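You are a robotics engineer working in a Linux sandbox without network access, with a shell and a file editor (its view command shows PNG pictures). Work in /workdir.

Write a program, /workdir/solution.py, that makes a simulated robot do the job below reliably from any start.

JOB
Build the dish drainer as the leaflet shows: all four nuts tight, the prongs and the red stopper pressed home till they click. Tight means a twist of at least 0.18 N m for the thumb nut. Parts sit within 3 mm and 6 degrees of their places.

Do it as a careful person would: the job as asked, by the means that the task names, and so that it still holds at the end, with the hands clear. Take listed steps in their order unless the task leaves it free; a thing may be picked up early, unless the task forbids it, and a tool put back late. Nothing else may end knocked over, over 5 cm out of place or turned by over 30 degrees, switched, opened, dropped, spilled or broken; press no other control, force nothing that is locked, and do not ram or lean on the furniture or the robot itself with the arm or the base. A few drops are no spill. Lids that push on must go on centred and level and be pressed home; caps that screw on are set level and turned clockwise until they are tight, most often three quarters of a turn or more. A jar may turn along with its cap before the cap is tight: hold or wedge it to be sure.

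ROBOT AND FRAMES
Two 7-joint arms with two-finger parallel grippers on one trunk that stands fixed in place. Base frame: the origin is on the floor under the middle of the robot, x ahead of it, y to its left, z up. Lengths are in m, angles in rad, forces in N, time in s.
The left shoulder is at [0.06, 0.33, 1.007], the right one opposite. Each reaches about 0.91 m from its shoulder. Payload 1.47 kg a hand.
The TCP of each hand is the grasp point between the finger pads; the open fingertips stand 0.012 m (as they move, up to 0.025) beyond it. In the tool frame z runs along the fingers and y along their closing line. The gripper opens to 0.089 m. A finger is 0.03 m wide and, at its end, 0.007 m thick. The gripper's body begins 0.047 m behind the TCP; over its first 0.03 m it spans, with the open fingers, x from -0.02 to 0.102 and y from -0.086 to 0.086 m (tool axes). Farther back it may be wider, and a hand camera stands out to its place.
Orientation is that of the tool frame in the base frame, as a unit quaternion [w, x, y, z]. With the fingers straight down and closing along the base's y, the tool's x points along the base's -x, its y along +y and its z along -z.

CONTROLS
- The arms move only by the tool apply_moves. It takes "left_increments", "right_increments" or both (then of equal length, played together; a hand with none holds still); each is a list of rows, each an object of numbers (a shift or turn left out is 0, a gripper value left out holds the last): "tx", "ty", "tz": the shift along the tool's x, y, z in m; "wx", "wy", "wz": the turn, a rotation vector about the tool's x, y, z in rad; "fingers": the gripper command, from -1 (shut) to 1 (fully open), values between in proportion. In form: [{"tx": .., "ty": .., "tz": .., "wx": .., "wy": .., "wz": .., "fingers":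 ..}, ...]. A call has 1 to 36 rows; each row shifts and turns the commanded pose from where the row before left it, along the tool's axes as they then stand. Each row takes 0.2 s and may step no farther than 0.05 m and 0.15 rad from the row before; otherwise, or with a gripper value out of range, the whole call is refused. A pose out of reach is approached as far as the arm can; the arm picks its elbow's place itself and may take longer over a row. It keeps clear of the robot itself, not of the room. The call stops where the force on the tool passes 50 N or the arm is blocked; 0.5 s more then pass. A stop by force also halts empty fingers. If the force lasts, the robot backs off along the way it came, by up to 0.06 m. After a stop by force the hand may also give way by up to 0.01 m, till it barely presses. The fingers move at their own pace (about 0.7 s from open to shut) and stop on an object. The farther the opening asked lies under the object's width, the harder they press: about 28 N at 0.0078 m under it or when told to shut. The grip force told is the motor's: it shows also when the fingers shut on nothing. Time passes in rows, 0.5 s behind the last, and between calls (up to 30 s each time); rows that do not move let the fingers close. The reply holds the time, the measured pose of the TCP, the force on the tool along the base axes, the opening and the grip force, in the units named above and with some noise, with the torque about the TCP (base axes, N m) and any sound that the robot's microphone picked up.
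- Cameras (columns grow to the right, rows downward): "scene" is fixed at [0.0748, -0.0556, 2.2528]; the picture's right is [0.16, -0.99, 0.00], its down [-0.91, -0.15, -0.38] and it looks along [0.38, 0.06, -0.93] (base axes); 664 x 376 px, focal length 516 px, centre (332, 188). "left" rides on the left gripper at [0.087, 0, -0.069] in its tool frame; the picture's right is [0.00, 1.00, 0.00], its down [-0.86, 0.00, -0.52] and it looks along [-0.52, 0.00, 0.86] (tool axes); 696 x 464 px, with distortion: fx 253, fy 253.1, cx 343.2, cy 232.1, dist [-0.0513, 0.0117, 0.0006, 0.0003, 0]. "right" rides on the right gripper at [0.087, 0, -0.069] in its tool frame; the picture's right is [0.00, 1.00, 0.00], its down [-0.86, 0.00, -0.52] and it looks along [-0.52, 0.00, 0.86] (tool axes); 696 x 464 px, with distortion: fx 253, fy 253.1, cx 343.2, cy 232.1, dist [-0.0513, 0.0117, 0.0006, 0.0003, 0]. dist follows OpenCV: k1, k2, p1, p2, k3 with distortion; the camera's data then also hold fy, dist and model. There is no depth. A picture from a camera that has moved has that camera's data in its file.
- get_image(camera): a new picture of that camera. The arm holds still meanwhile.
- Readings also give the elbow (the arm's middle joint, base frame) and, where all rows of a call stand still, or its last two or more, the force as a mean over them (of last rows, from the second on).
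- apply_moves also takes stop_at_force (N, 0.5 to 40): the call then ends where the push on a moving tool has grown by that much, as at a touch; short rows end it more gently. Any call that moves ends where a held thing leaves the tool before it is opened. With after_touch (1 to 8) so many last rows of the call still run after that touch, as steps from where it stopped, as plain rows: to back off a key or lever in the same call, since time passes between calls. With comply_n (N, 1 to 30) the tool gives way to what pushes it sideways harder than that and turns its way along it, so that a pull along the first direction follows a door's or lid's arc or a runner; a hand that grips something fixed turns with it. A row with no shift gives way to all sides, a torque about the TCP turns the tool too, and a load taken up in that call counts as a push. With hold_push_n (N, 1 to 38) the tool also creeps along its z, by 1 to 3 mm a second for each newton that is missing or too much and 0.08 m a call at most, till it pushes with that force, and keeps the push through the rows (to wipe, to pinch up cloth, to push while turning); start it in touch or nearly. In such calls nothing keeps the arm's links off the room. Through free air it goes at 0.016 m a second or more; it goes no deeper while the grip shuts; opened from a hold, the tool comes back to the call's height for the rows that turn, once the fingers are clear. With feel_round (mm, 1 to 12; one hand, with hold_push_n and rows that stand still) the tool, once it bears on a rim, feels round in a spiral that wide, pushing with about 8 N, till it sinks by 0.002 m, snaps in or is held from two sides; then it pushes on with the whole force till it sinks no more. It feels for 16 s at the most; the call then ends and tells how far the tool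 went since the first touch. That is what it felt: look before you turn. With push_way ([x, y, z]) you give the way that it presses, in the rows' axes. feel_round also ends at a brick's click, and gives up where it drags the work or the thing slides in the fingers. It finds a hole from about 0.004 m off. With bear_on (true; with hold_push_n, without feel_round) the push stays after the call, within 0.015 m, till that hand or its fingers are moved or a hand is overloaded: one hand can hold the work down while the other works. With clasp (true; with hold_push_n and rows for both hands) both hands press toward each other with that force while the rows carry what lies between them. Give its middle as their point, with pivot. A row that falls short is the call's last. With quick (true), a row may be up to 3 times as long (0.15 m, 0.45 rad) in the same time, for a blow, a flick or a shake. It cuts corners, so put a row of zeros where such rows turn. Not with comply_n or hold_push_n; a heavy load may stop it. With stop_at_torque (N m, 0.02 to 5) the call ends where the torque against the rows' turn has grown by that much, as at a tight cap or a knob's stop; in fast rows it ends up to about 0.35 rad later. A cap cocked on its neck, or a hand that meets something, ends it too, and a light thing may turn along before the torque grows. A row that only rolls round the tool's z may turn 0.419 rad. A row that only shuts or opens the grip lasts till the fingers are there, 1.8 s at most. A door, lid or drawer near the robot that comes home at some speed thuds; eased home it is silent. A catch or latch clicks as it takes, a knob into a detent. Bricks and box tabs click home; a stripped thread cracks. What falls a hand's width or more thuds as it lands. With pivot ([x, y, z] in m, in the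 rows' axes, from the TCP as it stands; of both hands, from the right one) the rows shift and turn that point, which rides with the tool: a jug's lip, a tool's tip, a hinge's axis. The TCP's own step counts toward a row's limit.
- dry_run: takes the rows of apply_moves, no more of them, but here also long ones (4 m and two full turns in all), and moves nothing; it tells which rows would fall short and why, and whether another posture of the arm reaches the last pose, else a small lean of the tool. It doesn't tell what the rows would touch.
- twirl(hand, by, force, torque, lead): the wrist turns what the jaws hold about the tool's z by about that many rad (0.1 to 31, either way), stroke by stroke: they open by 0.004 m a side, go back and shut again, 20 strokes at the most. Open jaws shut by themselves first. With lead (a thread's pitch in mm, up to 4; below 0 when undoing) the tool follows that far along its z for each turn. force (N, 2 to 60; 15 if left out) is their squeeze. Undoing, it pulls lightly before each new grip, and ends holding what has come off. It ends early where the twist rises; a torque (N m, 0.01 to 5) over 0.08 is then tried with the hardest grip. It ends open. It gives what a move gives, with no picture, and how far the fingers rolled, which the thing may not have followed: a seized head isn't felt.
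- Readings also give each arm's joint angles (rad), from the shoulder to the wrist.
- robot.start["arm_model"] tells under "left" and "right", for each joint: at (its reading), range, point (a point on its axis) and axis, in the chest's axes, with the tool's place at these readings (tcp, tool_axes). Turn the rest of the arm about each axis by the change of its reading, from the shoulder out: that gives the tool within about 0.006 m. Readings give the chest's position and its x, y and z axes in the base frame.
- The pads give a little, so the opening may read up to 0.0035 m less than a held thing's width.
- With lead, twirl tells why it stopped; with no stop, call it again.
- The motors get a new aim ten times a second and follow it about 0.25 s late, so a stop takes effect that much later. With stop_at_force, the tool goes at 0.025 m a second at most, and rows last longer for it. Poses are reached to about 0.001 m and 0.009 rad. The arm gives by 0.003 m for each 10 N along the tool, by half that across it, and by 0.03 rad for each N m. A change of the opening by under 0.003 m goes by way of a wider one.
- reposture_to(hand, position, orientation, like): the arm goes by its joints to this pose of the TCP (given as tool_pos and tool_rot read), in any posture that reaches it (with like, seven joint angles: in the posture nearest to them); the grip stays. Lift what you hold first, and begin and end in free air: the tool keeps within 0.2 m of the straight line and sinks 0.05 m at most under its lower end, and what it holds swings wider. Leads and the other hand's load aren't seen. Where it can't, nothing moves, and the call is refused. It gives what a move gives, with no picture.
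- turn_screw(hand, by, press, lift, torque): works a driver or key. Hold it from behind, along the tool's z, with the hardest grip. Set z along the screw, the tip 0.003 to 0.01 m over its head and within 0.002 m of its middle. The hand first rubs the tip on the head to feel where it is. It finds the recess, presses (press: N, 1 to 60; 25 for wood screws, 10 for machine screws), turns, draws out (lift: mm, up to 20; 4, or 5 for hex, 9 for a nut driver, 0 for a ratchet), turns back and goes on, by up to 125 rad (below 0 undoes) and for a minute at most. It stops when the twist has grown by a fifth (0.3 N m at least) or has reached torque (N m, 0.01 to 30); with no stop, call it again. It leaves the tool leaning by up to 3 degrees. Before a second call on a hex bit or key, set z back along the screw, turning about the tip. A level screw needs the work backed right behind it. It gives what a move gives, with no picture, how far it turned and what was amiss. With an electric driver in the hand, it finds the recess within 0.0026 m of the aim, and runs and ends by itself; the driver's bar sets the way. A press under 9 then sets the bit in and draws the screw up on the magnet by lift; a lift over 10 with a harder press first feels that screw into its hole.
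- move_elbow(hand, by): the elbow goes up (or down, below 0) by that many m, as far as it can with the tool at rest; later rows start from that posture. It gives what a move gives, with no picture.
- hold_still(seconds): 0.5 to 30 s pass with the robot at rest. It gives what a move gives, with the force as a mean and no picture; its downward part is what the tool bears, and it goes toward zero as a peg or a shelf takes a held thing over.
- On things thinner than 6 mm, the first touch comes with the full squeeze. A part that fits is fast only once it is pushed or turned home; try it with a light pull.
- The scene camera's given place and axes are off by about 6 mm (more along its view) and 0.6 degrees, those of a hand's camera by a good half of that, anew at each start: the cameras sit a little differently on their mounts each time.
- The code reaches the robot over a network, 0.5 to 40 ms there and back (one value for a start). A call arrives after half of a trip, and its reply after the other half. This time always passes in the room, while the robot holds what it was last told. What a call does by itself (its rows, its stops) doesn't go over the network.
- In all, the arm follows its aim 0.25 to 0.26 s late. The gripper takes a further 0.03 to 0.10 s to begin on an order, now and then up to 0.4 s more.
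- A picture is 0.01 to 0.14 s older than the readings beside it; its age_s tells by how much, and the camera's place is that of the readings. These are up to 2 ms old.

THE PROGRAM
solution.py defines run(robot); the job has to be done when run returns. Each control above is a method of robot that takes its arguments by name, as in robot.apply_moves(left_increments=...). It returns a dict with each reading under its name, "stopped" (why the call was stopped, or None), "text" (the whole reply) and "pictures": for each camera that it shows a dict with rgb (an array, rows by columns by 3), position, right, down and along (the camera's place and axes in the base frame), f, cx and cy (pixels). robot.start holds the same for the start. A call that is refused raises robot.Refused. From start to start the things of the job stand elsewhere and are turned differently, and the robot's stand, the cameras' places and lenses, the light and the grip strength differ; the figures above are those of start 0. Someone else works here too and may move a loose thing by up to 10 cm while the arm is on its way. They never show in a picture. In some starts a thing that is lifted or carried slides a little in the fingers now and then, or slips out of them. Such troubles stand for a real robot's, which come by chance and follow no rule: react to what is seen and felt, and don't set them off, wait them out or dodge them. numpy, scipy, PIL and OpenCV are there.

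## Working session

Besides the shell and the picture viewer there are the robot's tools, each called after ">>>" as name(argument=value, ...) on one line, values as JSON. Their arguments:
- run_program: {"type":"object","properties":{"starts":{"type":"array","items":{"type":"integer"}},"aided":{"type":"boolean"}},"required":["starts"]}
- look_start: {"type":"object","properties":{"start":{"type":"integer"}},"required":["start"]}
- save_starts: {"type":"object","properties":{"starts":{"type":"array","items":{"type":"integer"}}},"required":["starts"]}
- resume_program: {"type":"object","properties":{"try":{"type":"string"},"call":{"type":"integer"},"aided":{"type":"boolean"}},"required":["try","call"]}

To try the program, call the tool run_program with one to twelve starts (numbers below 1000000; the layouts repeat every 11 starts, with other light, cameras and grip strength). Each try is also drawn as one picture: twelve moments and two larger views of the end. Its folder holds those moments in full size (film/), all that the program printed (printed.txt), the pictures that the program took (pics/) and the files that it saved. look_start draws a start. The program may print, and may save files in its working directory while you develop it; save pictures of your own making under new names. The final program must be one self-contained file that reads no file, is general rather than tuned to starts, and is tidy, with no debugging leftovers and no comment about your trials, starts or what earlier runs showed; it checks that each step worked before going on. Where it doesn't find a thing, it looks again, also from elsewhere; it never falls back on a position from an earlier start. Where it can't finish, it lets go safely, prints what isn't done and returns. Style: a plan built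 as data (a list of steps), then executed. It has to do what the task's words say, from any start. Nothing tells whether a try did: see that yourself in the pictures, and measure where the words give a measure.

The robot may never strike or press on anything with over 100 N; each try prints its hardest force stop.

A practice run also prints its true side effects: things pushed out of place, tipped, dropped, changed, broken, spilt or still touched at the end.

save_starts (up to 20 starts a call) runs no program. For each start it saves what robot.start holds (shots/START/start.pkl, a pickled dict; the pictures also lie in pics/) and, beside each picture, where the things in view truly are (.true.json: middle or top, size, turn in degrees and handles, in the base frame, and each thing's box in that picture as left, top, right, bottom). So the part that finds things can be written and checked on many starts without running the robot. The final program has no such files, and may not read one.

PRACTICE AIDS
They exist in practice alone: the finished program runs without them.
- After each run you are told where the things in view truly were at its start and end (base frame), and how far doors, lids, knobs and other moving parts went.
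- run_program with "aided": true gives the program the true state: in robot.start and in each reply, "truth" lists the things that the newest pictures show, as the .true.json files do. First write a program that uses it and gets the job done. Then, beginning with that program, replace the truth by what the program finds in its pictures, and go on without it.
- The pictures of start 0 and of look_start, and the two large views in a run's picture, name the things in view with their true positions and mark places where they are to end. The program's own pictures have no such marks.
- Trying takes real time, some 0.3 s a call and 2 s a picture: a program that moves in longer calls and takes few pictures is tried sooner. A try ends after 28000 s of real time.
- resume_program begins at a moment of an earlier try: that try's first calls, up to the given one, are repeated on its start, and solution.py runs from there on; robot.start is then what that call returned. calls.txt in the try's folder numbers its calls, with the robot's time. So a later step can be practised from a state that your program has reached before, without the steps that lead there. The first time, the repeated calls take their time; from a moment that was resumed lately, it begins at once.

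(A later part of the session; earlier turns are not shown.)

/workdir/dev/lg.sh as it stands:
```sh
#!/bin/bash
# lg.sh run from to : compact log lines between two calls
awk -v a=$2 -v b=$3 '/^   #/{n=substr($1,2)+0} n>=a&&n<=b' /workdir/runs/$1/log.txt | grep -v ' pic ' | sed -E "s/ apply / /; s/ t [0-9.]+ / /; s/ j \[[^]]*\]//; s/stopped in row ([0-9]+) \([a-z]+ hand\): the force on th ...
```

>>> run_program(starts=[176,177,178,179,180,181,182,183,184,185,186,187], aided=true)

```text
start 176: the program ran to its end; ended at 2012 s after 1299 calls; force stops 0; side effects: none; picture: runs/018_start176/film.png
truly, at the start (base frame, m): drainer base middle [0.584, -0.036, 0.764], turned -177.0 degrees; beech rail middle [0.595, 0.25, 0.752], turned 0.0 degrees; beech rail middle [0.595, 0.305, 0.752], turned 0.0 degrees; plate hoop middle [0.67, -0.217, 0.791], turned -90.0 degrees; plate hoop middle [0.67, -0.254, 0.791], turned -90.0 degrees; plate hoop middle [0.67, -0.292, 0.791], turned -90.0 degrees; plate hoop middle [0.67, -0.33, 0.791], turned -90.0 degrees; plate hoop middle [0.67, -0.368, 0.791], turned -90.0 degrees; plate hoop middle [0.67, -0.406, 0.791], turned -90.0 degrees; cutlery cup middle [0.538, -0.287, 0.788], turned -19.0 degrees; cutlery cup middle [0.69, -0.469, 0.784], turned 4.0 degrees; thumb nut middle [0.575, 0.15, 0.748], turned -174.0 degrees; thumb nut middle [0.884, 0.334, 0.748], turned 58.0 degrees; thumb nut middle [0.513, 0.131, 0.748], turned -117.0 degrees; thumb nut middle [0.453, 0.158, 0.748], turned 57.0 degrees; glass prong middle [0.507, 0.532, 0.783], turned 154.0 degrees
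truly, at the end (base frame, m): drainer base middle [0.542, -0.033, 0.764], turned -176.0 degrees; beech rail middle [0.582, -0.112, 0.768], turned 4.0 degrees; beech rail middle [0.577, 0.159, 0.748], turned 15.0 degrees; plate hoop middle [0.67, -0.217, 0.791], turned -90.0 degrees; plate hoop middle [0.67, -0.254, 0.791], turned -90.0 degrees; plate hoop middle [0.67, -0.292, 0.791], turned -90.0 degrees; plate hoop middle [0.67, -0.33, 0.791], turned -90.0 degrees; plate hoop middle [0.67, -0.368, 0.791], turned -90.0 degrees; plate hoop middle [0.67, -0.406, 0.791], turned -90.0 degrees; cutlery cup middle [0.538, -0.287, 0.788], turned -19.0 degrees; cutlery cup middle [0.69, -0.469, 0.784], turned 4.0 degrees; thumb nut middle [0.586, 0.124, 0.748], turned 150.0 degrees; thumb nut middle [0.884, 0.334, 0.748], turned 58.0 degrees; thumb nut middle [0.516, 0.11, 0.748], turned -107.0 degrees; thumb nut middle [0.452, 0.161, 0.748], turned 55.0 degrees; glass prong middle [0.507, 0.532, 0.783], turned 154.0 degrees
#90 rail 1 of 2: left arm fell short: stopped in row 1 (left han
#138 rail 1 of 2: rail slipped out of fingers
#232 rail 1 of 2: rail wouldn't go into its place
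#390 rail 2 of 2: no loose rail was found
#520 rail 2 of 2: no loose rail was found
#650 rail 2 of 2: no loose rail was found
#780 rail 2 of 2: no loose rail was found
#910 rail 2 of 2: no loose rail was found
#1040 rail 2 of 2: no loose rail was found
#1168 rail 2 of 2: no loose rail was found
#1296 rail 2 of 2: no loose rail was found
#1299 Not done: rail 2 of 2, nut 1 of 4, tightening nut 1 of 4, nu

start 177: the program ran to its end; ended at 903 s after 590 calls; force stops 0; side effects: dr hoop1 is still touched; picture: runs/018_start177/film.png
truly, at the start (base frame, m): drainer base middle [0.699, -0.097, 0.764], turned -89.0 degrees; beech rail middle [0.645, 0.15, 0.752], turned 0.0 degrees; beech rail middle [0.645, 0.205, 0.752], turned 0.0 degrees; plate hoop middle [0.72, -0.316, 0.791], turned -90.0 degrees; plate hoop middle [0.72, -0.355, 0.791], turned -90.0 degrees; plate hoop middle [0.72, -0.392, 0.791], turned -90.0 degrees; plate hoop middle [0.72, -0.431, 0.791], turned -90.0 degrees; plate hoop middle [0.72, -0.468, 0.791], turned -90.0 degrees; plate hoop middle [0.72, -0.506, 0.791], turned -90.0 degrees; cutlery cup middle [0.783, -0.604, 0.784], turned -87.0 degrees; cutlery cup middle [0.522, -0.481, 0.788], turned 103.0 degrees; thumb nut middle [0.521, 0.283, 0.752], turned -70.0 degrees; thumb nut middle [0.834, 0.335, 0.748], turned -48.0 degrees; thumb nut middle [0.574, 0.268, 0.752], turned -95.0 degrees; thumb nut middle [0.504, 0.397, 0.748], turned 154.0 degrees; glass prong middle [0.486, -0.065, 0.783], turned 179.0 degrees
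truly, at the end (base frame, m): drainer base middle [0.624, -0.09, 0.764], turned -87.0 degrees; beech rail middle [0.704, -0.05, 0.768], turned 92.0 degrees; beech rail middle [0.594, -0.056, 0.768], turned -87.0 degrees; plate hoop middle [0.645, 0.021, 0.911], turned -87.0 degrees; plate hoop middle [0.72, -0.354, 0.791], turned -90.0 degrees; plate hoop middle [0.72, -0.392, 0.791], turned -90.0 degrees; plate hoop middle [0.72, -0.43, 0.791], turned -90.0 degrees; plate hoop middle [0.72, -0.468, 0.791], turned -90.0 degrees; plate hoop middle [0.72, -0.506, 0.791], turned -90.0 degrees; cutlery cup middle [0.783, -0.604, 0.784], turned -87.0 degrees; cutlery cup middle [0.522, -0.481, 0.788], turned 103.0 degrees; thumb nut middle [0.589, 0.054, 0.784], turned -111.0 degrees; thumb nut middle [0.599, -0.166, 0.784], turned -106.0 degrees; thumb nut middle [0.699, 0.059, 0.784], turned -139.0 degrees; thumb nut middle [0.709, -0.161, 0.784], turned 47.0 degrees; glass prong middle [0.549, -0.341, 0.787], turned 149.0 degrees
#100 bringing base within reach: base didn't follow hand
#244 nut 2 of 4: nut isn't where it was
#590 ('CRASH', ' 0.2 / norm(view.eye - thing.middle))\n                                               ^^^^^^^^^^^^\n  File "solution.py", line 552, in middle\n    return apply(self.frame, self.kind.inside.mean(0))\n                             ^^^^^^^^^^^^^^^^\nAttributeError: \'Sockets\' object has no attribute \'inside\'\n')

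start 178: the program ran to its end; ended at 771 s after 471 calls; force stops 1, the hardest at 55 N; side effects: none; picture: runs/018_start178/film.png
truly, at the start (base frame, m): drainer base middle [0.535, 0.057, 0.764], turned -93.0 degrees; beech rail middle [0.545, 0.3, 0.752], turned 0.0 degrees; beech rail middle [0.545, 0.355, 0.752], turned 0.0 degrees; plate hoop middle [0.62, -0.167, 0.791], turned -90.0 degrees; plate hoop middle [0.62, -0.205, 0.791], turned -90.0 degrees; plate hoop middle [0.62, -0.243, 0.791], turned -90.0 degrees; plate hoop middle [0.62, -0.281, 0.791], turned -90.0 degrees; plate hoop middle [0.62, -0.319, 0.791], turned -90.0 degrees; plate hoop middle [0.62, -0.357, 0.791], turned -90.0 degrees; cutlery cup middle [0.544, -0.461, 0.784], turned -151.0 degrees; cutlery cup middle [0.853, -0.269, 0.784], turned -172.0 degrees; thumb nut middle [0.467, 0.468, 0.752], turned 51.0 degrees; thumb nut middle [0.738, 0.289, 0.748], turned -149.0 degrees; thumb nut middle [0.804, 0.437, 0.748], turned -145.0 degrees; thumb nut middle [0.518, 0.491, 0.752], turned 72.0 degrees; glass prong middle [0.369, 0.266, 0.783], turned 130.0 degrees
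truly, at the end (base frame, m): drainer base middle [0.545, -0.179, 0.764], turned -100.0 degrees; beech rail middle [0.523, -0.139, 0.768], turned -100.0 degrees; beech rail middle [0.632, -0.157, 0.768], turned -100.0 degrees; plate hoop middle [0.603, -0.398, 0.791], turned -100.0 degrees; plate hoop middle [0.597, -0.436, 0.791], turned -100.0 degrees; plate hoop middle [0.591, -0.473, 0.791], turned -100.0 degrees; plate hoop middle [0.585, -0.511, 0.791], turned -100.0 degrees; plate hoop middle [0.578, -0.548, 0.791], turned -100.0 degrees; plate hoop middle [0.572, -0.586, 0.791], turned -100.0 degrees; cutlery cup middle [0.493, -0.623, 0.786], turned -124.0 degrees; cutlery cup middle [0.853, -0.269, 0.784], turned -172.0 degrees; thumb nut middle [0.739, 0.288, 0.748], turned -150.0 degrees; thumb nut middle [0.804, 0.437, 0.748], turned -145.0 degrees; thumb nut middle [0.595, 0.154, 0.752], turned 65.0 degrees; glass prong middle [0.369, 0.266, 0.783], turned 130.0 degrees; glass prong middle [0.463, 0.57, 0.783], turned -86.0 degrees
#210 nut 2 of 4: nut slid in fingers
#249 nut 2 of 4: fingers missed nut
#314 nut 2 of 4: left arm fell short: stopped in row 4 (left hand
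#383 nut 2 of 4: base isn't where it was
#447 nut 2 of 4: no hand can bring a nut to its place
#469 nut 2 of 4: no hand can bring a nut to its place
#469 nut 2 of 4: no hand can bring a nut to its place
#469 nut 2 of 4: no hand can bring a nut to its place
#471 Not done: nut 2 of 4, tightening nut 2 of 4, nut 3 of 4, tig

start 179: the program ran to its end; ended at 847 s after 575 calls; force stops 0; side effects: dr hoop1 is still touched; picture: runs/018_start179/film.png
truly, at the start (base frame, m): drainer base middle [0.484, -0.002, 0.764], turned 6.0 degrees; beech rail middle [0.495, 0.2, 0.752], turned 0.0 degrees; beech rail middle [0.495, 0.255, 0.752], turned 0.0 degrees; plate hoop middle [0.59, -0.26, 0.791], turned -93.0 degrees; plate hoop middle [0.588, -0.298, 0.791], turned -93.0 degrees; plate hoop middle [0.586, -0.336, 0.791], turned -93.0 degrees; plate hoop middle [0.585, -0.374, 0.791], turned -93.0 degrees; plate hoop middle [0.583, -0.412, 0.791], turned -93.0 degrees; plate hoop middle [0.581, -0.45, 0.791], turned -93.0 degrees; cutlery cup middle [0.475, -0.344, 0.788], turned 178.0 degrees; cutlery cup middle [0.548, -0.562, 0.784], turned 170.0 degrees; thumb nut middle [0.525, 0.473, 0.748], turned 13.0 degrees; thumb nut middle [0.663, 0.397, 0.748], turned 151.0 degrees; thumb nut middle [0.367, 0.312, 0.752], turned 84.0 degrees; thumb nut middle [0.501, 0.385, 0.752], turned -142.0 degrees; glass prong middle [0.628, 0.3, 0.787], turned 91.0 degrees
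truly, at the end (base frame, m): drainer base middle [0.483, 0.0, 0.764], turned 6.0 degrees; beech rail middle [0.449, -0.032, 0.768], turned 6.0 degrees; beech rail middle [0.438, 0.078, 0.768], turned 6.0 degrees; plate hoop middle [0.37, 0.014, 0.911], turned 6.0 degrees; plate hoop middle [0.588, -0.298, 0.791], turned -93.0 degrees; plate hoop middle [0.586, -0.336, 0.791], turned -93.0 degrees; plate hoop middle [0.585, -0.374, 0.791], turned -93.0 degrees; plate hoop middle [0.583, -0.412, 0.791], turned -93.0 degrees; plate hoop middle [0.581, -0.45, 0.791], turned -93.0 degrees; cutlery cup middle [0.475, -0.344, 0.788], turned 178.0 degrees; cutlery cup middle [0.548, -0.562, 0.784], turned 170.0 degrees; thumb nut middle [0.329, 0.066, 0.784], turned -17.0 degrees; thumb nut middle [0.34, -0.043, 0.784], turned 78.0 degrees; thumb nut middle [0.548, 0.089, 0.784], turned 41.0 degrees; thumb nut middle [0.559, -0.02, 0.784], turned 144.0 degrees; glass prong middle [0.626, 0.295, 0.787], turned 91.0 degrees
#575 ('CRASH', ' 0.2 / norm(view.eye - thing.middle))\n                                               ^^^^^^^^^^^^\n  File "solution.py", line 552, in middle\n    return apply(self.frame, self.kind.inside.mean(0))\n                             ^^^^^^^^^^^^^^^^\nAttributeError: \'Sockets\' object has no attribute \'inside\'\n')

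start 180: the program ran to its end; ended at 931 s after 583 calls; force stops 0; side effects: none; picture: runs/018_start180/film.png
truly, at the start (base frame, m): drainer base middle [0.682, 0.021, 0.764], turned -90.0 degrees; beech rail middle [0.645, 0.25, 0.752], turned 0.0 degrees; beech rail middle [0.645, 0.305, 0.752], turned 0.0 degrees; plate hoop middle [0.72, -0.216, 0.791], turned -90.0 degrees; plate hoop middle [0.72, -0.255, 0.791], turned -90.0 degrees; plate hoop middle [0.72, -0.292, 0.791], turned -90.0 degrees; plate hoop middle [0.72, -0.331, 0.791], turned -90.0 degrees; plate hoop middle [0.72, -0.368, 0.791], turned -90.0 degrees; plate hoop middle [0.72, -0.406, 0.791], turned -90.0 degrees; cutlery cup middle [0.504, -0.111, 0.784], turned -4.0 degrees; cutlery cup middle [0.612, -0.27, 0.788], turned 148.0 degrees; thumb nut middle [0.673, 0.433, 0.752], turned -29.0 degrees; thumb nut middle [0.469, 0.266, 0.748], turned 145.0 degrees; thumb nut middle [0.56, 0.375, 0.752], turned -53.0 degrees; thumb nut middle [0.655, 0.378, 0.752], turned 90.0 degrees; glass prong middle [0.462, 0.383, 0.783], turned -117.0 degrees
truly, at the end (base frame, m): drainer base middle [0.623, 0.024, 0.764], turned -90.0 degrees; beech rail middle [0.595, 0.059, 0.768], turned -90.0 degrees; beech rail middle [0.705, 0.059, 0.768], turned -90.0 degrees; plate hoop middle [0.72, -0.216, 0.791], turned -90.0 degrees; plate hoop middle [0.72, -0.255, 0.791], turned -90.0 degrees; plate hoop middle [0.72, -0.292, 0.791], turned -90.0 degrees; plate hoop middle [0.72, -0.33, 0.791], turned -90.0 degrees; plate hoop middle [0.72, -0.368, 0.791], turned -90.0 degrees; plate hoop middle [0.72, -0.406, 0.791], turned -90.0 degrees; cutlery cup middle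 [0.55, -0.321, 0.788], turned -33.0 degrees; cutlery cup middle [0.612, -0.27, 0.788], turned 148.0 degrees; thumb nut middle [0.678, 0.276, 0.752], turned 127.0 degrees; thumb nut middle [0.595, 0.17, 0.784], turned 115.0 degrees; thumb nut middle [0.705, -0.05, 0.784], turned -121.0 degrees; thumb nut middle [0.705, 0.17, 0.784], turned 133.0 degrees; glass prong middle [0.462, 0.383, 0.783], turned -117.0 degrees
#154 nut 1 of 4: nut isn't where it was
#394 nut 3 of 4: nut slid in fingers
#526 nut 4 of 4: left arm fell short: stopped in row 1 (left hand
#581 nut 4 of 4: no hand can bring a nut to its place
#581 nut 4 of 4: no hand can bring a nut to its place
#581 nut 4 of 4: no hand can bring a nut to its place
#581 nut 4 of 4: no hand can bring a nut to its place
#581 nut 4 of 4: no hand can bring a nut to its place
#581 nut 4 of 4: no hand can bring a nut to its place
#581 nut 4 of 4: no hand can bring a nut to its place
#583 Not done: nut 4 of 4, tightening nut 4 of 4, hoop 1 of 6, ho

start 181: the program ran to its end; ended at 812 s after 532 calls; force stops 0; side effects: dr hoop5 is still touched; picture: runs/018_start181/film.png
truly, at the start (base frame, m): drainer base middle [0.562, 0.059, 0.764], turned -87.0 degrees; beech rail middle [0.545, 0.3, 0.752], turned 0.0 degrees; beech rail middle [0.545, 0.355, 0.752], turned 0.0 degrees; plate hoop middle [0.62, -0.166, 0.791], turned -90.0 degrees; plate hoop middle [0.62, -0.205, 0.791], turned -90.0 degrees; plate hoop middle [0.62, -0.243, 0.791], turned -90.0 degrees; plate hoop middle [0.62, -0.281, 0.791], turned -90.0 degrees; plate hoop middle [0.62, -0.318, 0.791], turned -90.0 degrees; plate hoop middle [0.62, -0.356, 0.791], turned -90.0 degrees; cutlery cup middle [0.589, -0.459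, 0.784], turned 168.0 degrees; cutlery cup middle [0.388, 0.136, 0.784], turned 90.0 degrees; thumb nut middle [0.527, 0.591, 0.748], turned 121.0 degrees; thumb nut middle [0.769, 0.349, 0.748], turned 48.0 degrees; thumb nut middle [0.629, 0.454, 0.752], turned -36.0 degrees; thumb nut middle [0.664, 0.403, 0.752], turned 151.0 degrees; glass prong middle [0.474, 0.586, 0.783], turned 65.0 degrees
truly, at the end (base frame, m): drainer base middle [0.561, 0.059, 0.764], turned -87.0 degrees; beech rail middle [0.642, 0.1, 0.768], turned -87.0 degrees; beech rail middle [0.532, 0.094, 0.768], turned -87.0 degrees; plate hoop middle [0.62, -0.166, 0.791], turned -90.0 degrees; plate hoop middle [0.62, -0.205, 0.791], turned -90.0 degrees; plate hoop middle [0.62, -0.243, 0.791], turned -90.0 degrees; plate hoop middle [0.62, -0.281, 0.791], turned -90.0 degrees; plate hoop middle [0.584, 0.171, 0.914], turned -88.0 degrees; plate hoop middle [0.62, -0.356, 0.791], turned -90.0 degrees; cutlery cup middle [0.589, -0.459, 0.784], turned 168.0 degrees; cutlery cup middle [0.388, 0.136, 0.784], turned 90.0 degrees; thumb nut middle [0.527, 0.204, 0.784], turned 84.0 degrees; thumb nut middle [0.537, -0.016, 0.784], turned -36.0 degrees; thumb nut middle [0.637, 0.209, 0.784], turned -97.0 degrees; thumb nut middle [0.647, -0.011, 0.784], turned 113.0 degrees; glass prong middle [0.474, 0.586, 0.783], turned 65.0 degrees
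#81 rail 1 of 2: rail slipped out of fingers
#532 ('CRASH', ' 0.2 / norm(view.eye - thing.middle))\n                                               ^^^^^^^^^^^^\n  File "solution.py", line 552, in middle\n    return apply(self.frame, self.kind.inside.mean(0))\n                             ^^^^^^^^^^^^^^^^\nAttributeError: \'Sockets\' object has no attribute \'inside\'\n')

start 182: the program ran to its end; ended at 794 s after 511 calls; force stops 0; side effects: dr hoop2 is still touched; picture: runs/018_start182/film.png
truly, at the start (base frame, m): drainer base middle [0.635, -0.038, 0.764], turned -87.0 degrees; beech rail middle [0.595, 0.2, 0.752], turned 0.0 degrees; beech rail middle [0.595, 0.255, 0.752], turned 0.0 degrees; plate hoop middle [0.67, -0.266, 0.791], turned -90.0 degrees; plate hoop middle [0.67, -0.304, 0.791], turned -90.0 degrees; plate hoop middle [0.67, -0.343, 0.791], turned -90.0 degrees; plate hoop middle [0.67, -0.381, 0.791], turned -90.0 degrees; plate hoop middle [0.67, -0.418, 0.791], turned -90.0 degrees; plate hoop middle [0.67, -0.456, 0.791], turned -90.0 degrees; cutlery cup middle [0.554, -0.279, 0.788], turned 8.0 degrees; cutlery cup middle [0.447, -0.128, 0.784], turned 4.0 degrees; thumb nut middle [0.64, 0.463, 0.748], turned 127.0 degrees; thumb nut middle [0.478, 0.337, 0.752], turned 110.0 degrees; thumb nut middle [0.808, 0.345, 0.748], turned 177.0 degrees; thumb nut middle [0.491, 0.388, 0.752], turned 115.0 degrees; glass prong middle [0.628, 0.321, 0.787], turned -178.0 degrees
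truly, at the end (base frame, m): drainer base middle [0.599, -0.034, 0.764], turned -87.0 degrees; beech rail middle [0.569, 0.0, 0.768], turned -87.0 degrees; beech rail middle [0.678, 0.005, 0.768], turned -87.0 degrees; plate hoop middle [0.67, -0.266, 0.791], turned -90.0 degrees; plate hoop middle [0.621, 0.082, 0.913], turned -86.0 degrees; plate hoop middle [0.67, -0.342, 0.791], turned -90.0 degrees; plate hoop middle [0.67, -0.38, 0.791], turned -90.0 degrees; plate hoop middle [0.67, -0.418, 0.791], turned -90.0 degrees; plate hoop middle [0.67, -0.456, 0.791], turned -90.0 degrees; cutlery cup middle [0.554, -0.279, 0.788], turned 8.0 degrees; cutlery cup middle [0.51, -0.34, 0.788], turned -12.0 degrees; thumb nut middle [0.673, 0.116, 0.784], turned 97.0 degrees; thumb nut middle [0.574, -0.11, 0.784], turned 82.0 degrees; thumb nut middle [0.684, -0.104, 0.784], turned 115.0 degrees; thumb nut middle [0.563, 0.11, 0.784], turned 5.0 degrees; glass prong middle [0.628, 0.321, 0.787], turned -178.0 degrees
#511 ('CRASH', ' 0.2 / norm(view.eye - thing.middle))\n                                               ^^^^^^^^^^^^\n  File "solution.py", line 552, in middle\n    return apply(self.frame, self.kind.inside.mean(0))\n                             ^^^^^^^^^^^^^^^^\nAttributeError: \'Sockets\' object has no attribute \'inside\'\n')

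start 183: the program ran to its end; ended at 932 s after 670 calls; force stops 0; side effects: dr hoop5 is still touched; picture: runs/018_start183/film.png
truly, at the start (base frame, m): drainer base middle [0.448, 0.062, 0.764], turned -89.0 degrees; beech rail middle [0.395, 0.3, 0.752], turned 0.0 degrees; beech rail middle [0.395, 0.355, 0.752], turned 0.0 degrees; plate hoop middle [0.47, -0.166, 0.791], turned -90.0 degrees; plate hoop middle [0.47, -0.205, 0.791], turned -90.0 degrees; plate hoop middle [0.47, -0.243, 0.791], turned -90.0 degrees; plate hoop middle [0.47, -0.281, 0.791], turned -90.0 degrees; plate hoop middle [0.47, -0.318, 0.791], turned -90.0 degrees; plate hoop middle [0.47, -0.356, 0.791], turned -90.0 degrees; cutlery cup middle [0.529, -0.443, 0.784], turned 177.0 degrees; cutlery cup middle [0.352, -0.269, 0.788], turned -169.0 degrees; thumb nut middle [0.363, 0.413, 0.752], turned -44.0 degrees; thumb nut middle [0.675, 0.434, 0.748], turned 108.0 degrees; thumb nut middle [0.21, 0.205, 0.748], turned -88.0 degrees; thumb nut middle [0.265, 0.582, 0.748], turned -57.0 degrees; glass prong middle [0.219, 0.353, 0.783], turned -17.0 degrees
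truly, at the end (base frame, m): drainer base middle [0.444, 0.065, 0.764], turned -88.0 degrees; beech rail middle [0.415, 0.1, 0.768], turned -88.0 degrees; beech rail middle [0.525, 0.103, 0.768], turned -89.0 degrees; plate hoop middle [0.47, -0.166, 0.791], turned -90.0 degrees; plate hoop middle [0.47, -0.205, 0.791], turned -90.0 degrees; plate hoop middle [0.47, -0.243, 0.791], turned -90.0 degrees; plate hoop middle [0.47, -0.281, 0.791], turned -90.0 degrees; plate hoop middle [0.468, 0.178, 0.911], turned -89.0 degrees; plate hoop middle [0.47, -0.356, 0.791], turned -90.0 degrees; cutlery cup middle [0.529, -0.443, 0.784], turned 177.0 degrees; cutlery cup middle [0.352, -0.269, 0.788], turned -169.0 degrees; thumb nut middle [0.522, 0.213, 0.784], turned -94.0 degrees; thumb nut middle [0.528, -0.007, 0.784], turned 75.0 degrees; thumb nut middle [0.418, -0.01, 0.784], turned -108.0 degrees; thumb nut middle [0.412, 0.21, 0.784], turned 175.0 degrees; glass prong middle [0.219, 0.353, 0.783], turned -17.0 degrees
#366 nut 3 of 4: nut isn't where it was
#670 ('CRASH', ' 0.2 / norm(view.eye - thing.middle))\n                                               ^^^^^^^^^^^^\n  File "solution.py", line 552, in middle\n    return apply(self.frame, self.kind.inside.mean(0))\n                             ^^^^^^^^^^^^^^^^\nAttributeError: \'Sockets\' object has no attribute \'inside\'\n')

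start 184: the program ran to its end; ended at 931 s after 594 calls; force stops 0; side effects: dr hoop1 is still touched; picture: runs/018_start184/film.png
truly, at the start (base frame, m): drainer base middle [0.593, 0.051, 0.764], turned -89.0 degrees; beech rail middle [0.545, 0.3, 0.752], turned 0.0 degrees; beech rail middle [0.545, 0.355, 0.752], turned 0.0 degrees; plate hoop middle [0.62, -0.167, 0.791], turned -90.0 degrees; plate hoop middle [0.62, -0.205, 0.791], turned -90.0 degrees; plate hoop middle [0.62, -0.243, 0.791], turned -90.0 degrees; plate hoop middle [0.62, -0.281, 0.791], turned -90.0 degrees; plate hoop middle [0.62, -0.319, 0.791], turned -90.0 degrees; plate hoop middle [0.62, -0.357, 0.791], turned -90.0 degrees; cutlery cup middle [0.398, 0.049, 0.784], turned -15.0 degrees; cutlery cup middle [0.584, -0.439, 0.784], turned -67.0 degrees; thumb nut middle [0.375, 0.33, 0.748], turned 71.0 degrees; thumb nut middle [0.504, 0.445, 0.752], turned -54.0 degrees; thumb nut middle [0.417, 0.161, 0.748], turned -75.0 degrees; thumb nut middle [0.596, 0.575, 0.748], turned 51.0 degrees; glass prong middle [0.569, 0.485, 0.787], turned -4.0 degrees
truly, at the end (base frame, m): drainer base middle [0.593, 0.054, 0.764], turned -89.0 degrees; beech rail middle [0.564, 0.09, 0.768], turned -89.0 degrees; beech rail middle [0.674, 0.092, 0.768], turned -89.0 degrees; plate hoop middle [0.617, 0.164, 0.913], turned -89.0 degrees; plate hoop middle [0.62, -0.205, 0.791], turned -90.0 degrees; plate hoop middle [0.62, -0.243, 0.791], turned -90.0 degrees; plate hoop middle [0.62, -0.281, 0.791], turned -90.0 degrees; plate hoop middle [0.62, -0.319, 0.791], turned -90.0 degrees; plate hoop middle [0.62, -0.357, 0.791], turned -90.0 degrees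; cutlery cup middle [0.398, 0.049, 0.784], turned -15.0 degrees; cutlery cup middle [0.584, -0.439, 0.784], turned -67.0 degrees; thumb nut middle [0.566, -0.02, 0.784], turned 38.0 degrees; thumb nut middle [0.562, 0.2, 0.784], turned -86.0 degrees; thumb nut middle [0.676, -0.018, 0.784], turned -99.0 degrees; thumb nut middle [0.672, 0.202, 0.784], turned -7.0 degrees; glass prong middle [0.407, 0.41, 0.787], turned -32.0 degrees
#270 nut 2 of 4: nut isn't where it was
#594 ('CRASH', ' 0.2 / norm(view.eye - thing.middle))\n                                               ^^^^^^^^^^^^\n  File "solution.py", line 552, in middle\n    return apply(self.frame, self.kind.inside.mean(0))\n                             ^^^^^^^^^^^^^^^^\nAttributeError: \'Sockets\' object has no attribute \'inside\'\n')

start 185: the program ran to its end; ended at 978 s after 646 calls; force stops 0; side effects: dr hoop4 is still touched; picture: runs/018_start185/film.png
truly, at the start (base frame, m): drainer base middle [0.678, 0.055, 0.764], turned -87.0 degrees; beech rail middle [0.645, 0.3, 0.752], turned 0.0 degrees; beech rail middle [0.645, 0.355, 0.752], turned 0.0 degrees; plate hoop middle [0.724, -0.181, 0.791], turned -91.0 degrees; plate hoop middle [0.723, -0.219, 0.791], turned -91.0 degrees; plate hoop middle [0.723, -0.257, 0.791], turned -91.0 degrees; plate hoop middle [0.723, -0.295, 0.791], turned -91.0 degrees; plate hoop middle [0.722, -0.333, 0.791], turned -91.0 degrees; plate hoop middle [0.722, -0.371, 0.791], turned -91.0 degrees; cutlery cup middle [0.491, -0.004, 0.784], turned 14.0 degrees; cutlery cup middle [0.605, -0.222, 0.788], turned -50.0 degrees; thumb nut middle [0.497, 0.114, 0.748], turned -5.0 degrees; thumb nut middle [0.501, 0.215, 0.748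], turned 97.0 degrees; thumb nut middle [0.459, 0.421, 0.748], turned -38.0 degrees; thumb nut middle [0.675, 0.438, 0.752], turned -81.0 degrees; glass prong middle [0.517, 0.569, 0.783], turned -74.0 degrees
truly, at the end (base frame, m): drainer base middle [0.598, 0.054, 0.764], turned -87.0 degrees; beech rail middle [0.568, 0.089, 0.768], turned -87.0 degrees; beech rail middle [0.677, 0.094, 0.768], turned -87.0 degrees; plate hoop middle [0.724, -0.181, 0.791], turned -91.0 degrees; plate hoop middle [0.723, -0.219, 0.791], turned -91.0 degrees; plate hoop middle [0.723, -0.257, 0.791], turned -91.0 degrees; plate hoop middle [0.618, 0.166, 0.915], turned -86.0 degrees; plate hoop middle [0.722, -0.333, 0.791], turned -91.0 degrees; plate hoop middle [0.722, -0.371, 0.791], turned -91.0 degrees; cutlery cup middle [0.55, -0.281, 0.788], turned -15.0 degrees; cutlery cup middle [0.605, -0.222, 0.788], turned -50.0 degrees; thumb nut middle [0.672, 0.204, 0.784], turned -5.0 degrees; thumb nut middle [0.684, -0.015, 0.784], turned 73.0 degrees; thumb nut middle [0.562, 0.198, 0.784], turned -48.0 degrees; thumb nut middle [0.574, -0.021, 0.784], turned -172.0 degrees; glass prong middle [0.517, 0.569, 0.783], turned -74.0 degrees
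#646 ('CRASH', ' 0.2 / norm(view.eye - thing.middle))\n                                               ^^^^^^^^^^^^\n  File "solution.py", line 552, in middle\n    return apply(self.frame, self.kind.inside.mean(0))\n                             ^^^^^^^^^^^^^^^^\nAttributeError: \'Sockets\' object has no attribute \'inside\'\n')

start 186: the program ran to its end; ended at 194 s after 103 calls; force stops 0; side effects: none; picture: runs/018_start186/film.png
truly, at the start (base frame, m): drainer base middle [0.647, 0.001, 0.764], turned -89.0 degrees; beech rail middle [0.583, 0.298, 0.752], turned -176.0 degrees; beech rail middle [0.415, 0.308, 0.748], turned 93.0 degrees; plate hoop middle [0.67, -0.216, 0.791], turned -90.0 degrees; plate hoop middle [0.67, -0.255, 0.791], turned -90.0 degrees; plate hoop middle [0.67, -0.293, 0.791], turned -90.0 degrees; plate hoop middle [0.67, -0.331, 0.791], turned -90.0 degrees; plate hoop middle [0.67, -0.368, 0.791], turned -90.0 degrees; plate hoop middle [0.67, -0.406, 0.791], turned -90.0 degrees; cutlery cup middle [0.538, -0.487, 0.784], turned 143.0 degrees; cutlery cup middle [0.442, -0.021, 0.784], turned -18.0 degrees; thumb nut middle [0.679, 0.376, 0.752], turned 65.0 degrees; thumb nut middle [0.471, 0.245, 0.752], turned 149.0 degrees; thumb nut middle [0.625, 0.512, 0.748], turned -16.0 degrees; thumb nut middle [0.678, 0.427, 0.752], turned -60.0 degrees; glass prong middle [0.84, 0.324, 0.783], turned 119.0 degrees
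truly, at the end (base frame, m): drainer base middle [0.615, 0.004, 0.764], turned -88.0 degrees; beech rail middle [0.697, 0.044, 0.768], turned 92.0 degrees; beech rail middle [0.415, 0.308, 0.748], turned 93.0 degrees; plate hoop middle [0.67, -0.216, 0.791], turned -90.0 degrees; plate hoop middle [0.67, -0.255, 0.791], turned -90.0 degrees; plate hoop middle [0.67, -0.293, 0.791], turned -90.0 degrees; plate hoop middle [0.67, -0.331, 0.791], turned -90.0 degrees; plate hoop middle [0.67, -0.368, 0.791], turned -90.0 degrees; plate hoop middle [0.67, -0.406, 0.791], turned -90.0 degrees; cutlery cup middle [0.538, -0.487, 0.784], turned 143.0 degrees; cutlery cup middle [0.442, -0.021, 0.784], turned -18.0 degrees; thumb nut middle [0.679, 0.376, 0.752], turned 65.0 degrees; thumb nut middle [0.471, 0.245, 0.752], turned 149.0 degrees; thumb nut middle [0.625, 0.512, 0.748], turned -16.0 degrees; thumb nut middle [0.678, 0.427, 0.752], turned -60.0 degrees; glass prong middle [0.84, 0.324, 0.783], turned 119.0 degrees
#101 rail 2 of 2: no hand can bring a rail to its place
#101 rail 2 of 2: no hand can bring a rail to its place
#101 rail 2 of 2: no hand can bring a rail to its place
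#101 rail 2 of 2: no hand can bring a rail to its place
#101 rail 2 of 2: no hand can bring a rail to its place
#101 rail 2 of 2: no hand can bring a rail to its place
#101 rail 2 of 2: no hand can bring a rail to its place
#101 rail 2 of 2: no hand can bring a rail to its place
#103 Not done: rail 2 of 2, nut 1 of 4, tightening nut 1 of 4, nu

start 187: the program ran to its end; ended at 603 s after 389 calls; force stops 0; side effects: none; picture: runs/018_start187/film.png
truly, at the start (base frame, m): drainer base middle [0.584, -0.036, 0.764], turned -177.0 degrees; beech rail middle [0.595, 0.25, 0.752], turned 0.0 degrees; beech rail middle [0.595, 0.305, 0.752], turned 0.0 degrees; plate hoop middle [0.67, -0.217, 0.791], turned -90.0 degrees; plate hoop middle [0.67, -0.254, 0.791], turned -90.0 degrees; plate hoop middle [0.67, -0.292, 0.791], turned -90.0 degrees; plate hoop middle [0.67, -0.33, 0.791], turned -90.0 degrees; plate hoop middle [0.67, -0.368, 0.791], turned -90.0 degrees; plate hoop middle [0.67, -0.406, 0.791], turned -90.0 degrees; cutlery cup middle [0.538, -0.287, 0.788], turned -19.0 degrees; cutlery cup middle [0.69, -0.469, 0.784], turned 4.0 degrees; thumb nut middle [0.575, 0.15, 0.748], turned -174.0 degrees; thumb nut middle [0.884, 0.334, 0.748], turned 58.0 degrees; thumb nut middle [0.513, 0.131, 0.748], turned -117.0 degrees; thumb nut middle [0.453, 0.158, 0.748], turned 57.0 degrees; glass prong middle [0.507, 0.532, 0.783], turned 154.0 degrees
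truly, at the end (base frame, m): drainer base middle [0.54, -0.031, 0.764], turned -176.0 degrees; beech rail middle [0.582, -0.109, 0.784], turned 4.0 degrees; beech rail middle [0.582, -0.11, 0.768], turned 4.0 degrees; plate hoop middle [0.67, -0.217, 0.791], turned -90.0 degrees; plate hoop middle [0.67, -0.254, 0.791], turned -90.0 degrees; plate hoop middle [0.67, -0.292, 0.791], turned -90.0 degrees; plate hoop middle [0.67, -0.33, 0.791], turned -90.0 degrees; plate hoop middle [0.67, -0.368, 0.791], turned -90.0 degrees; plate hoop middle [0.67, -0.406, 0.791], turned -90.0 degrees; cutlery cup middle [0.538, -0.287, 0.788], turned -19.0 degrees; cutlery cup middle [0.69, -0.469, 0.784], turned 4.0 degrees; thumb nut middle [0.575, 0.15, 0.748], turned -174.0 degrees; thumb nut middle [0.884, 0.334, 0.748], turned 58.0 degrees; thumb nut middle [0.513, 0.131, 0.748], turned -117.0 degrees; thumb nut middle [0.453, 0.158, 0.748], turned 57.0 degrees; glass prong middle [0.507, 0.532, 0.783], turned 154.0 degrees
#102 rail 1 of 2: rail wouldn't go into its place
#166 rail 1 of 2: rail wouldn't go into its place
#198 rail 1 of 2: rail wouldn't go into its place
#230 rail 1 of 2: rail wouldn't go into its place
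#387 rail 1 of 2: no hand can bring a rail to its place
#387 rail 1 of 2: no hand can bring a rail to its place
#387 rail 1 of 2: no hand can bring a rail to its place
#387 rail 1 of 2: no hand can bring a rail to its place
#389 Not done: rail 1 of 2, rail 2 of 2, nut 1 of 4, tightening n
```

```bash
cd /workdir; sed -i 's/0.2 \/ norm(view.eye - thing.middle)/0.2 \/ norm(view.eye - points.mean(0))/' src/d_vision.py; echo 187; dev/lg.sh 018_start187 66 103 150 | grep -v -E "^ #[0-9]+ l 1 .* 2[0-9]\.[0-9] $"
```

```text
187
 #66 l 7 [ 531.9 -102.4 948.7] F [-0.4, 0.5, 0.2] Tz 0.0 w 89.0 0.1 
 fit survey base m0.96 [-0.3 0. 0. 0. 0. -0.1] [584.2 -35.4 740. ]
 spot rail [595.5 305.8 742. ] T0 s0.65 m0.90 [595.4 252.4 742. ] T0 s0.66 m0.89
 spot rail [595.3 305.3 744. ] T0 s0.65 m0.97 [595.2 251.1 744. ] T0 s0.66 m0.91
 spot hoop [ 670. -220. 747.] T4 s0.70 m0.90 [ 670.2 -372.7 747. ] T5 s0.69 m0.89 [ 669.9 -257.5 747. ] T4 s0.68 m0.87 [ 669.7 -410.2 747. ] T4 s0.69 
 spot green cup [ 538.2 -286.7 744. ] T0 s0.48 m0.80
 spot pink cup [ 689.3 -469.7 740. ] T0 s0.52 m0.84
 spot prong [507.7 532.9 740. ] T0 s0.71 m0.98 [644. 432.9 744. ] T0 s0.72 m0.94 [420.9 335.6 740. ] T0 s0.79 m0.94
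 spot stopper [ 397.1 -374.9 740. ] T0 s0.76 m0.91
 spot nut [883.8 334.2 740. ] T0 s0.65 m0.93 [453.4 158.4 740. ] T0 s0.73 m0.86 [512.7 131.8 740. ] T0 s0.66 m0.77 [575.6 150. 740. ] T0 s0.66 m0.69
 truth []
 #68 l 4 [492.2 -62.2 928.6] F [0.9, -0.1, -0.2] Tz 0.05 w 21.7 0.0 
 #69 l 7 [414. 15. 889.] F [-0.5, -0.2, 0.5] Tz 0.02 w 21.7 0.0 
 fit check_base base m0.91 [ 0.4 -0.2 0. 0. 0. 0. ] [584.5 -35.6 740. ]
 #71 l 10 [413.7 16.5 794.9] F [-0.1, 0.2, 0.9] Tz -0.02 w 21.7 0.2 {force': 8} 
 #72 l 6 [413. 15.6 775.8] F [-0.8, -0.1, 0.7] Tz -0.01 w 21.7 0.1 {force': 5} 
 #74 l 10 [370.8 16.3 775.7] F [4.2, 1.1, 0.3] Tz 0.35 w 4.0 26.7 {force': 15} 
 #75 l 1 [367.9 15.4 775.5] F [-0.4, 0.1, 0.4] Tz 0.0 w 21.8 0.1 
 #76 l 4 [368.4 14.8 889. ] F [-0.3, 0.0, 0.2] Tz -0.01 w 21.8 0.0 
 fit check_base base m0.78 [ 0.1 3.2 0. 0. 0. 14.7] [542.3 -31.9 740. ]
 truth []
> pick_up ('rail', 'left', array([595.3, 305.3, 744. ]), 'cost 1.4 lean 0.15')
 #78 l 2 [384. 37.1 889.6] F [-0.9, -0.7, -0.4] Tz 0.01 w 41.8 0.1 
 #79 l 7 [487.9 171.2 895.2] F [0.6, 0.0, 0.1] Tz 0.0 w 41.8 0.1 
 #80 l repos 0 [487.7 170.9 895.2] F [-0.3, -0.3, 0.7] Tz -0.03 w 41.8 0.0 {'position': [0.4879, 0.1712, 0.8952], 'orientation': [0.016, 0.929, 0.368,
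 #81 l 7 [592.6 305.9 891.8] F [-0.2, -0.6, -1.0] Tz -0.02 w 41.8 0.1 
 #82 l repos 0 [592.8 305.2 891.3] F [-0.1, 0.5, 0.0] Tz 0.02 w 41.8 0.1 {'position': [0.5926, 0.3059, 0.8918], 'orientation': [-0.003, 0.997, -0.001,
 fit relocate rail m0.98 [-0.5 -0.1 0. 0. 0. -0.9] [594.8 305.2 744. ]
 #84 l 10 [590.8 305.7 793.3] F [-0.5, 1.2, 0.0] Tz -0.03 w 41.8 0.1 {force': 8} 
 fit relocate rail m0.94 [0.3 0.4 0. 0. 0. 1. ] [595. 305.7 744. ]
 #86 l 1 [591.5 305.4 790.3] F [0.4, 0.3, 0.4] Tz 0.02 w 41.8 0.0 
 #87 l 5 [591.7 305.3 774.1] F [-0.2, -0.4, 0.3] Tz 0.03 w 41.8 0.0 {force': 5} 
 #89 l 11 [591.7 305. 804.4] F [-0.3, -0.2, -0.8] Tz -0.02 w 22.0 28.0 {force': 3.5} 
> insert
 #90 l 4 [590.9 306.1 896.1] F [-0.2, -0.4, -0.3] Tz 0.01 w 22.0 27.7 
 #91 l 5 [586.2 139.1 896.5] F [0.2, 0.0, 0.0] Tz -0.01 w 22.0 27.4 
 #92 l 7 [ 581. -111.8 896.9] F [0.5, 0.0, -0.2] Tz 0.0 w 22.0 28.0 
 fit check_load rail m0.96 [-0.1 -0.4 -0.3 -0.3 -2.9 1. ] [ 584.1 -111.3 867.1]
 inhand rail err(tool) [-0.2 0.7 0.1] tilt 0 est 0.3
 fit check_base base m0.96 [-0.2 0.7 0. 0. 0. 0.9] [542.1 -31.1 740. ]
 #94 l 7 [ 580.6 -110.1 831.8] F [0.3, -1.0, 0.6] Tz -0.01 w 22.0 28.0 {force': 8} 
 fit check_load rail m0.97 [-0.1 0.3 -0.2 0.1 0.5 -0. ] [ 583.6 -109.9 802.2]
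 inhand rail err(tool) [0.3 0.2 0.2] tilt 0 est 0.3
 fit check_base base m0.80 [-0.1 0.3 0. 0. 0. -4.7] [542. -30.8 740. ]
 #99 l 21 [ 580.4 -110.6 813.6] F [2.2, -0.3, -0.5] Tz -0.03 w 22.0 27.8 {force': 4} STOP r7 
 #100 l 22 [ 580.7 -111.4 809.4] F [0.5, 0.5, 0.3] Tz 0.05 w 22.0 27.5 {force': 12} STOP r12 
 #101 l 7 [ 580.5 -111.3 809.4] F [4.5, -0.7, -2.7] Tz -0.15 w 22.0 27.6 {force': 3.5} STOP r2 
 #102 l 7 [ 580.2 -111.2 809.5] F [2.8, -0.3, -0.6] Tz -0.07 w 22.0 27.9 {force': 3.5} STOP r2 
PRINT #102 Trouble in fitting rail 1 of 2: the rail wouldn't go into its place
> recover
 #103 l 7 [ 578.3 -111.7 809.6] F [-1.8, 1.0, -0.2] Tz 0.05 w 22.0 27.8 {force': 3.5} STOP r2 
```

```bash
cd /workdir && echo 178; dev/lg.sh 018_start178 204 318 170 | grep -v -E "^ #[0-9]+ [lr] (repos )?[0-9]+ .* w 8[0-9]\.[0-9] " | cut -c1-150; grep "#314 " runs/018_start178/log.txt | head -1 | cut -c100-400
```

```text
178
 #204 l 11 [516.7 482.3 801.8] F [0.2, -0.8, 0.6] Tz -0.01 w 25.4 28.0 {force': 3.5} 
> insert
 #205 l 4 [515.9 484.8 891.8] F [-0.9, 0.7, 0.2] Tz -0.04 w 25.4 28.2 
 #206 l 3 [528.2 412.5 891.8] F [0.1, 0.1, -0.2] Tz 0.01 w 25.4 27.8 
 #207 l 7 [564.6 196.7 894.1] F [0.3, 0.1, -0.3] Tz 0.01 w 24.9 28.0 
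 #208 l 7 [604.5 -16.3 896.4] F [0.4, -0.4, -0.1] Tz -0.02 w 24.9 27.4 
 #209 l repos 0 [604.6 -16.7 896.7] F [-0.3, 0.8, 0.4] Tz -0.04 w 24.9 28.0 {'position': [0.6045, -0.0163, 0.8964], 'orientation': [0.003, 0.988, -0.1
 fit check_load nut m0.39 [-2.4 -0.1 -0.8 -0. 0.2 -0. ] [610.7 -18.5 869.7]
 inhand nut err(tool) [ 1.5 0.1 -3.3] tilt 1 est 0.3
PRINT #210 Trouble in fitting nut 2 of 4: the nut slid in the fingers
> recover
 #211 l 7 [604.5 -16.2 916.6] F [0.0, 0.1, 0.2] Tz 0.01 w 24.9 27.7 {force': 3.5} 
> set_down
 #212 l 3 [590.5 56.1 913.6] F [-0.1, -0.3, 1.4] Tz 0.01 w 24.9 27.9 
 #213 l 7 [555.5 270.9 902.4] F [0.1, 0.3, -0.5] Tz -0.01 w 24.9 28.3 
 #214 l 7 [514.7 486.8 890.4] F [-0.1, 0.3, -0.4] Tz 0.02 w 24.9 28.0 
 #215 l 9 [517.5 484.9 804.3] F [0.4, -0.5, 0.1] Tz 0.01 w 24.9 27.6 {force': 8} 
 #216 l 1 [518. 484.4 801.7] F [-1.1, -1.0, -0.5] Tz -0.01 w 24.9 27.7 
 #217 l 1 [517.5 485.8 798.4] F [0.3, 0.5, -0.2] Tz 0.0 w 24.9 27.8 
 #218 l 1 [516.6 485.6 795.5] F [-0.5, -0.1, -0.2] Tz -0.02 w 24.9 27.5 
 #219 l 14 [516.9 486.4 771.5] F [0.1, -0.2, 0.0] Tz 0.0 w 24.9 27.8 {force': 4} STOP r10 
 #220 l 1 [516.9 486.4 771.5] F [0.1, -0.2, 0.8] Tz 0.01 w 36.0 0.1 
 #221 l 4 [515.8 486.2 892.5] F [0.2, 0.0, -0.6] Tz -0.03 w 36.0 0.1 
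 SEEN [('hoop', [0.62, -0.167, 0.791], 5), ('hoop', [0.62, -0.319, 0.791], 5), ('hoop', [0.62, -0.357, 0.791], 5)]
 truth []
> look_around
 spot nut [516.7 494.4 744. ] T0 s0.63 m0.70
> pick_up ('nut', 'left', array([516.7, 494.4, 744. ]), 'cost 1.0 lean 0.00')
 #241 l 5 [512.9 502.4 943.4] F [0.4, -0.1, -0.1] Tz 0.0 w 46.1 0.0 
 #242 l 7 [517. 493.4 888.4] F [-0.4, 0.2, 0.1] Tz 0.01 w 46.5 0.1 
 fit relocate nut m0.81 [ 0.3 -0.3 0. 0. 0. -0.5] [517. 494.1 744. ]
 #244 l 10 [516.3 496. 791.9] F [0.4, 0.2, 0.3] Tz 0.01 w 46.0 0.1 {force': 8} 
 fit relocate nut m0.86 [-0.1 0.3 0. 0. 0. -0.4] [516.9 494.4 744. ]
 #246 l 1 [517.6 495.1 786.4] F [0.0, 0.3, -0.3] Tz 0.02 w 46.2 0.0 
 #247 l 4 [516. 494.5 771.2] F [0.1, 0.6, -0.7] Tz 0.01 w 46.2 0.1 {force': 5} 
 #248 l 1 [516.2 494.9 772.2] F [-0.9, 0.2, 3.4] Tz -0.12 w 27.8 28.4 
 #249 l 1 [516.5 494.3 771.8] F [0.2, -0.2, 0.2] Tz -0.02 w 46.5 0.1 
PRINT #249 Trouble in fitting nut 2 of 4: the fingers missed the nut
> recover
 #250 l 4 [516.6 495.9 885.9] F [0.2, 0.7, 0.0] Tz 0.02 w 46.5 0.1 
> look_around
 spot nut [738.1 290.1 740. ] T0 s0.59 m0.79 [803.1 437.4 740. ] T0 s0.61 m0.75 [516.6 493.4 744. ] T0 s0.65 m0.70
 SEEN [('hoop', [0.62, -0.167, 0.791], 5), ('hoop', [0.62, -0.319, 0.791], 5), ('hoop', [0.62, -0.357, 0.791], 5)]
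 truth []
> look_around
 spot nut [516.5 493.4 744. ] T0 s0.62 m0.73
> pick_up ('nut', 'left', array([516.5, 493.4, 744. ]), 'cost 1.0 lean 0.00')
 #303 l 4 [510.3 505.7 950.4] F [0.2, 0.9, -0.6] Tz -0.01 w 46.3 0.0 
 #304 l 7 [514.7 494.1 888. ] F [-0.7, -0.9, 0.6] Tz -0.01 w 46.3 0.0 
 fit relocate nut m0.82 [ 0.4 0. 0. 0. 0. -0.4] [516.9 493.4 744. ]
 #306 l 10 [517.1 494. 792.2] F [0.8, 1.1, 0.1] Tz 0.0 w 46.3 0.1 {force': 8} 
 fit relocate nut m0.87 [-0. -0.1 0. 0. 0. -0.7] [516.9 493.3 744. ]
 #308 l 1 [516.6 493.9 787.7] F [0.0, -0.5, 0.7] Tz 0.01 w 46.3 0.2 
 #309 l 4 [515.5 493.2 771.8] F [0.6, 0.5, 0.5] Tz 0.03 w 46.3 0.1 {force': 5} 
 #310 l 1 [515.5 493.4 772.1] F [-0.3, 1.3, 1.0] Tz 0.09 w 27.5 28.1 
 #311 l 11 [515.3 492.8 800.5] F [0.8, 0.4, -2.3] Tz 0.07 w 28.2 28.5 {force': 3.5} 
> insert
 #312 l 4 [515.1 493.6 892. ] F [0.3, 0.2, -1.6] Tz 0.0 w 29.1 27.9 
 #313 l 7 [566.6 246.5 897.3] F [1.7, 9.2, 3.2] Tz 0.52 w 29.1 27.7 
 #314 l 7 [591.4 183. 907.1] F [0.5, 0.2, 0.5] Tz -0.02 w 42.4 0.2 STOP r4 the force on the tool passed its limit at 55 N (the readings are from after
PRINT #314 Trouble in fitting nut 2 of 4: the left arm fell short: r4 the force on the tool passed its limit at 55 N (the readings are from after the 
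> recover
 #315 l 1 [589. 181.6 906.5] F [0.8, 0.3, 0.4] Tz 0.02 w 36.7 0.1 
> look_around
.2  0.3]  STOP stopped in row 4 (left hand): the force on the tool passed its limit at 55 N (the readings are from after the  {'heard': 'thud'}
```

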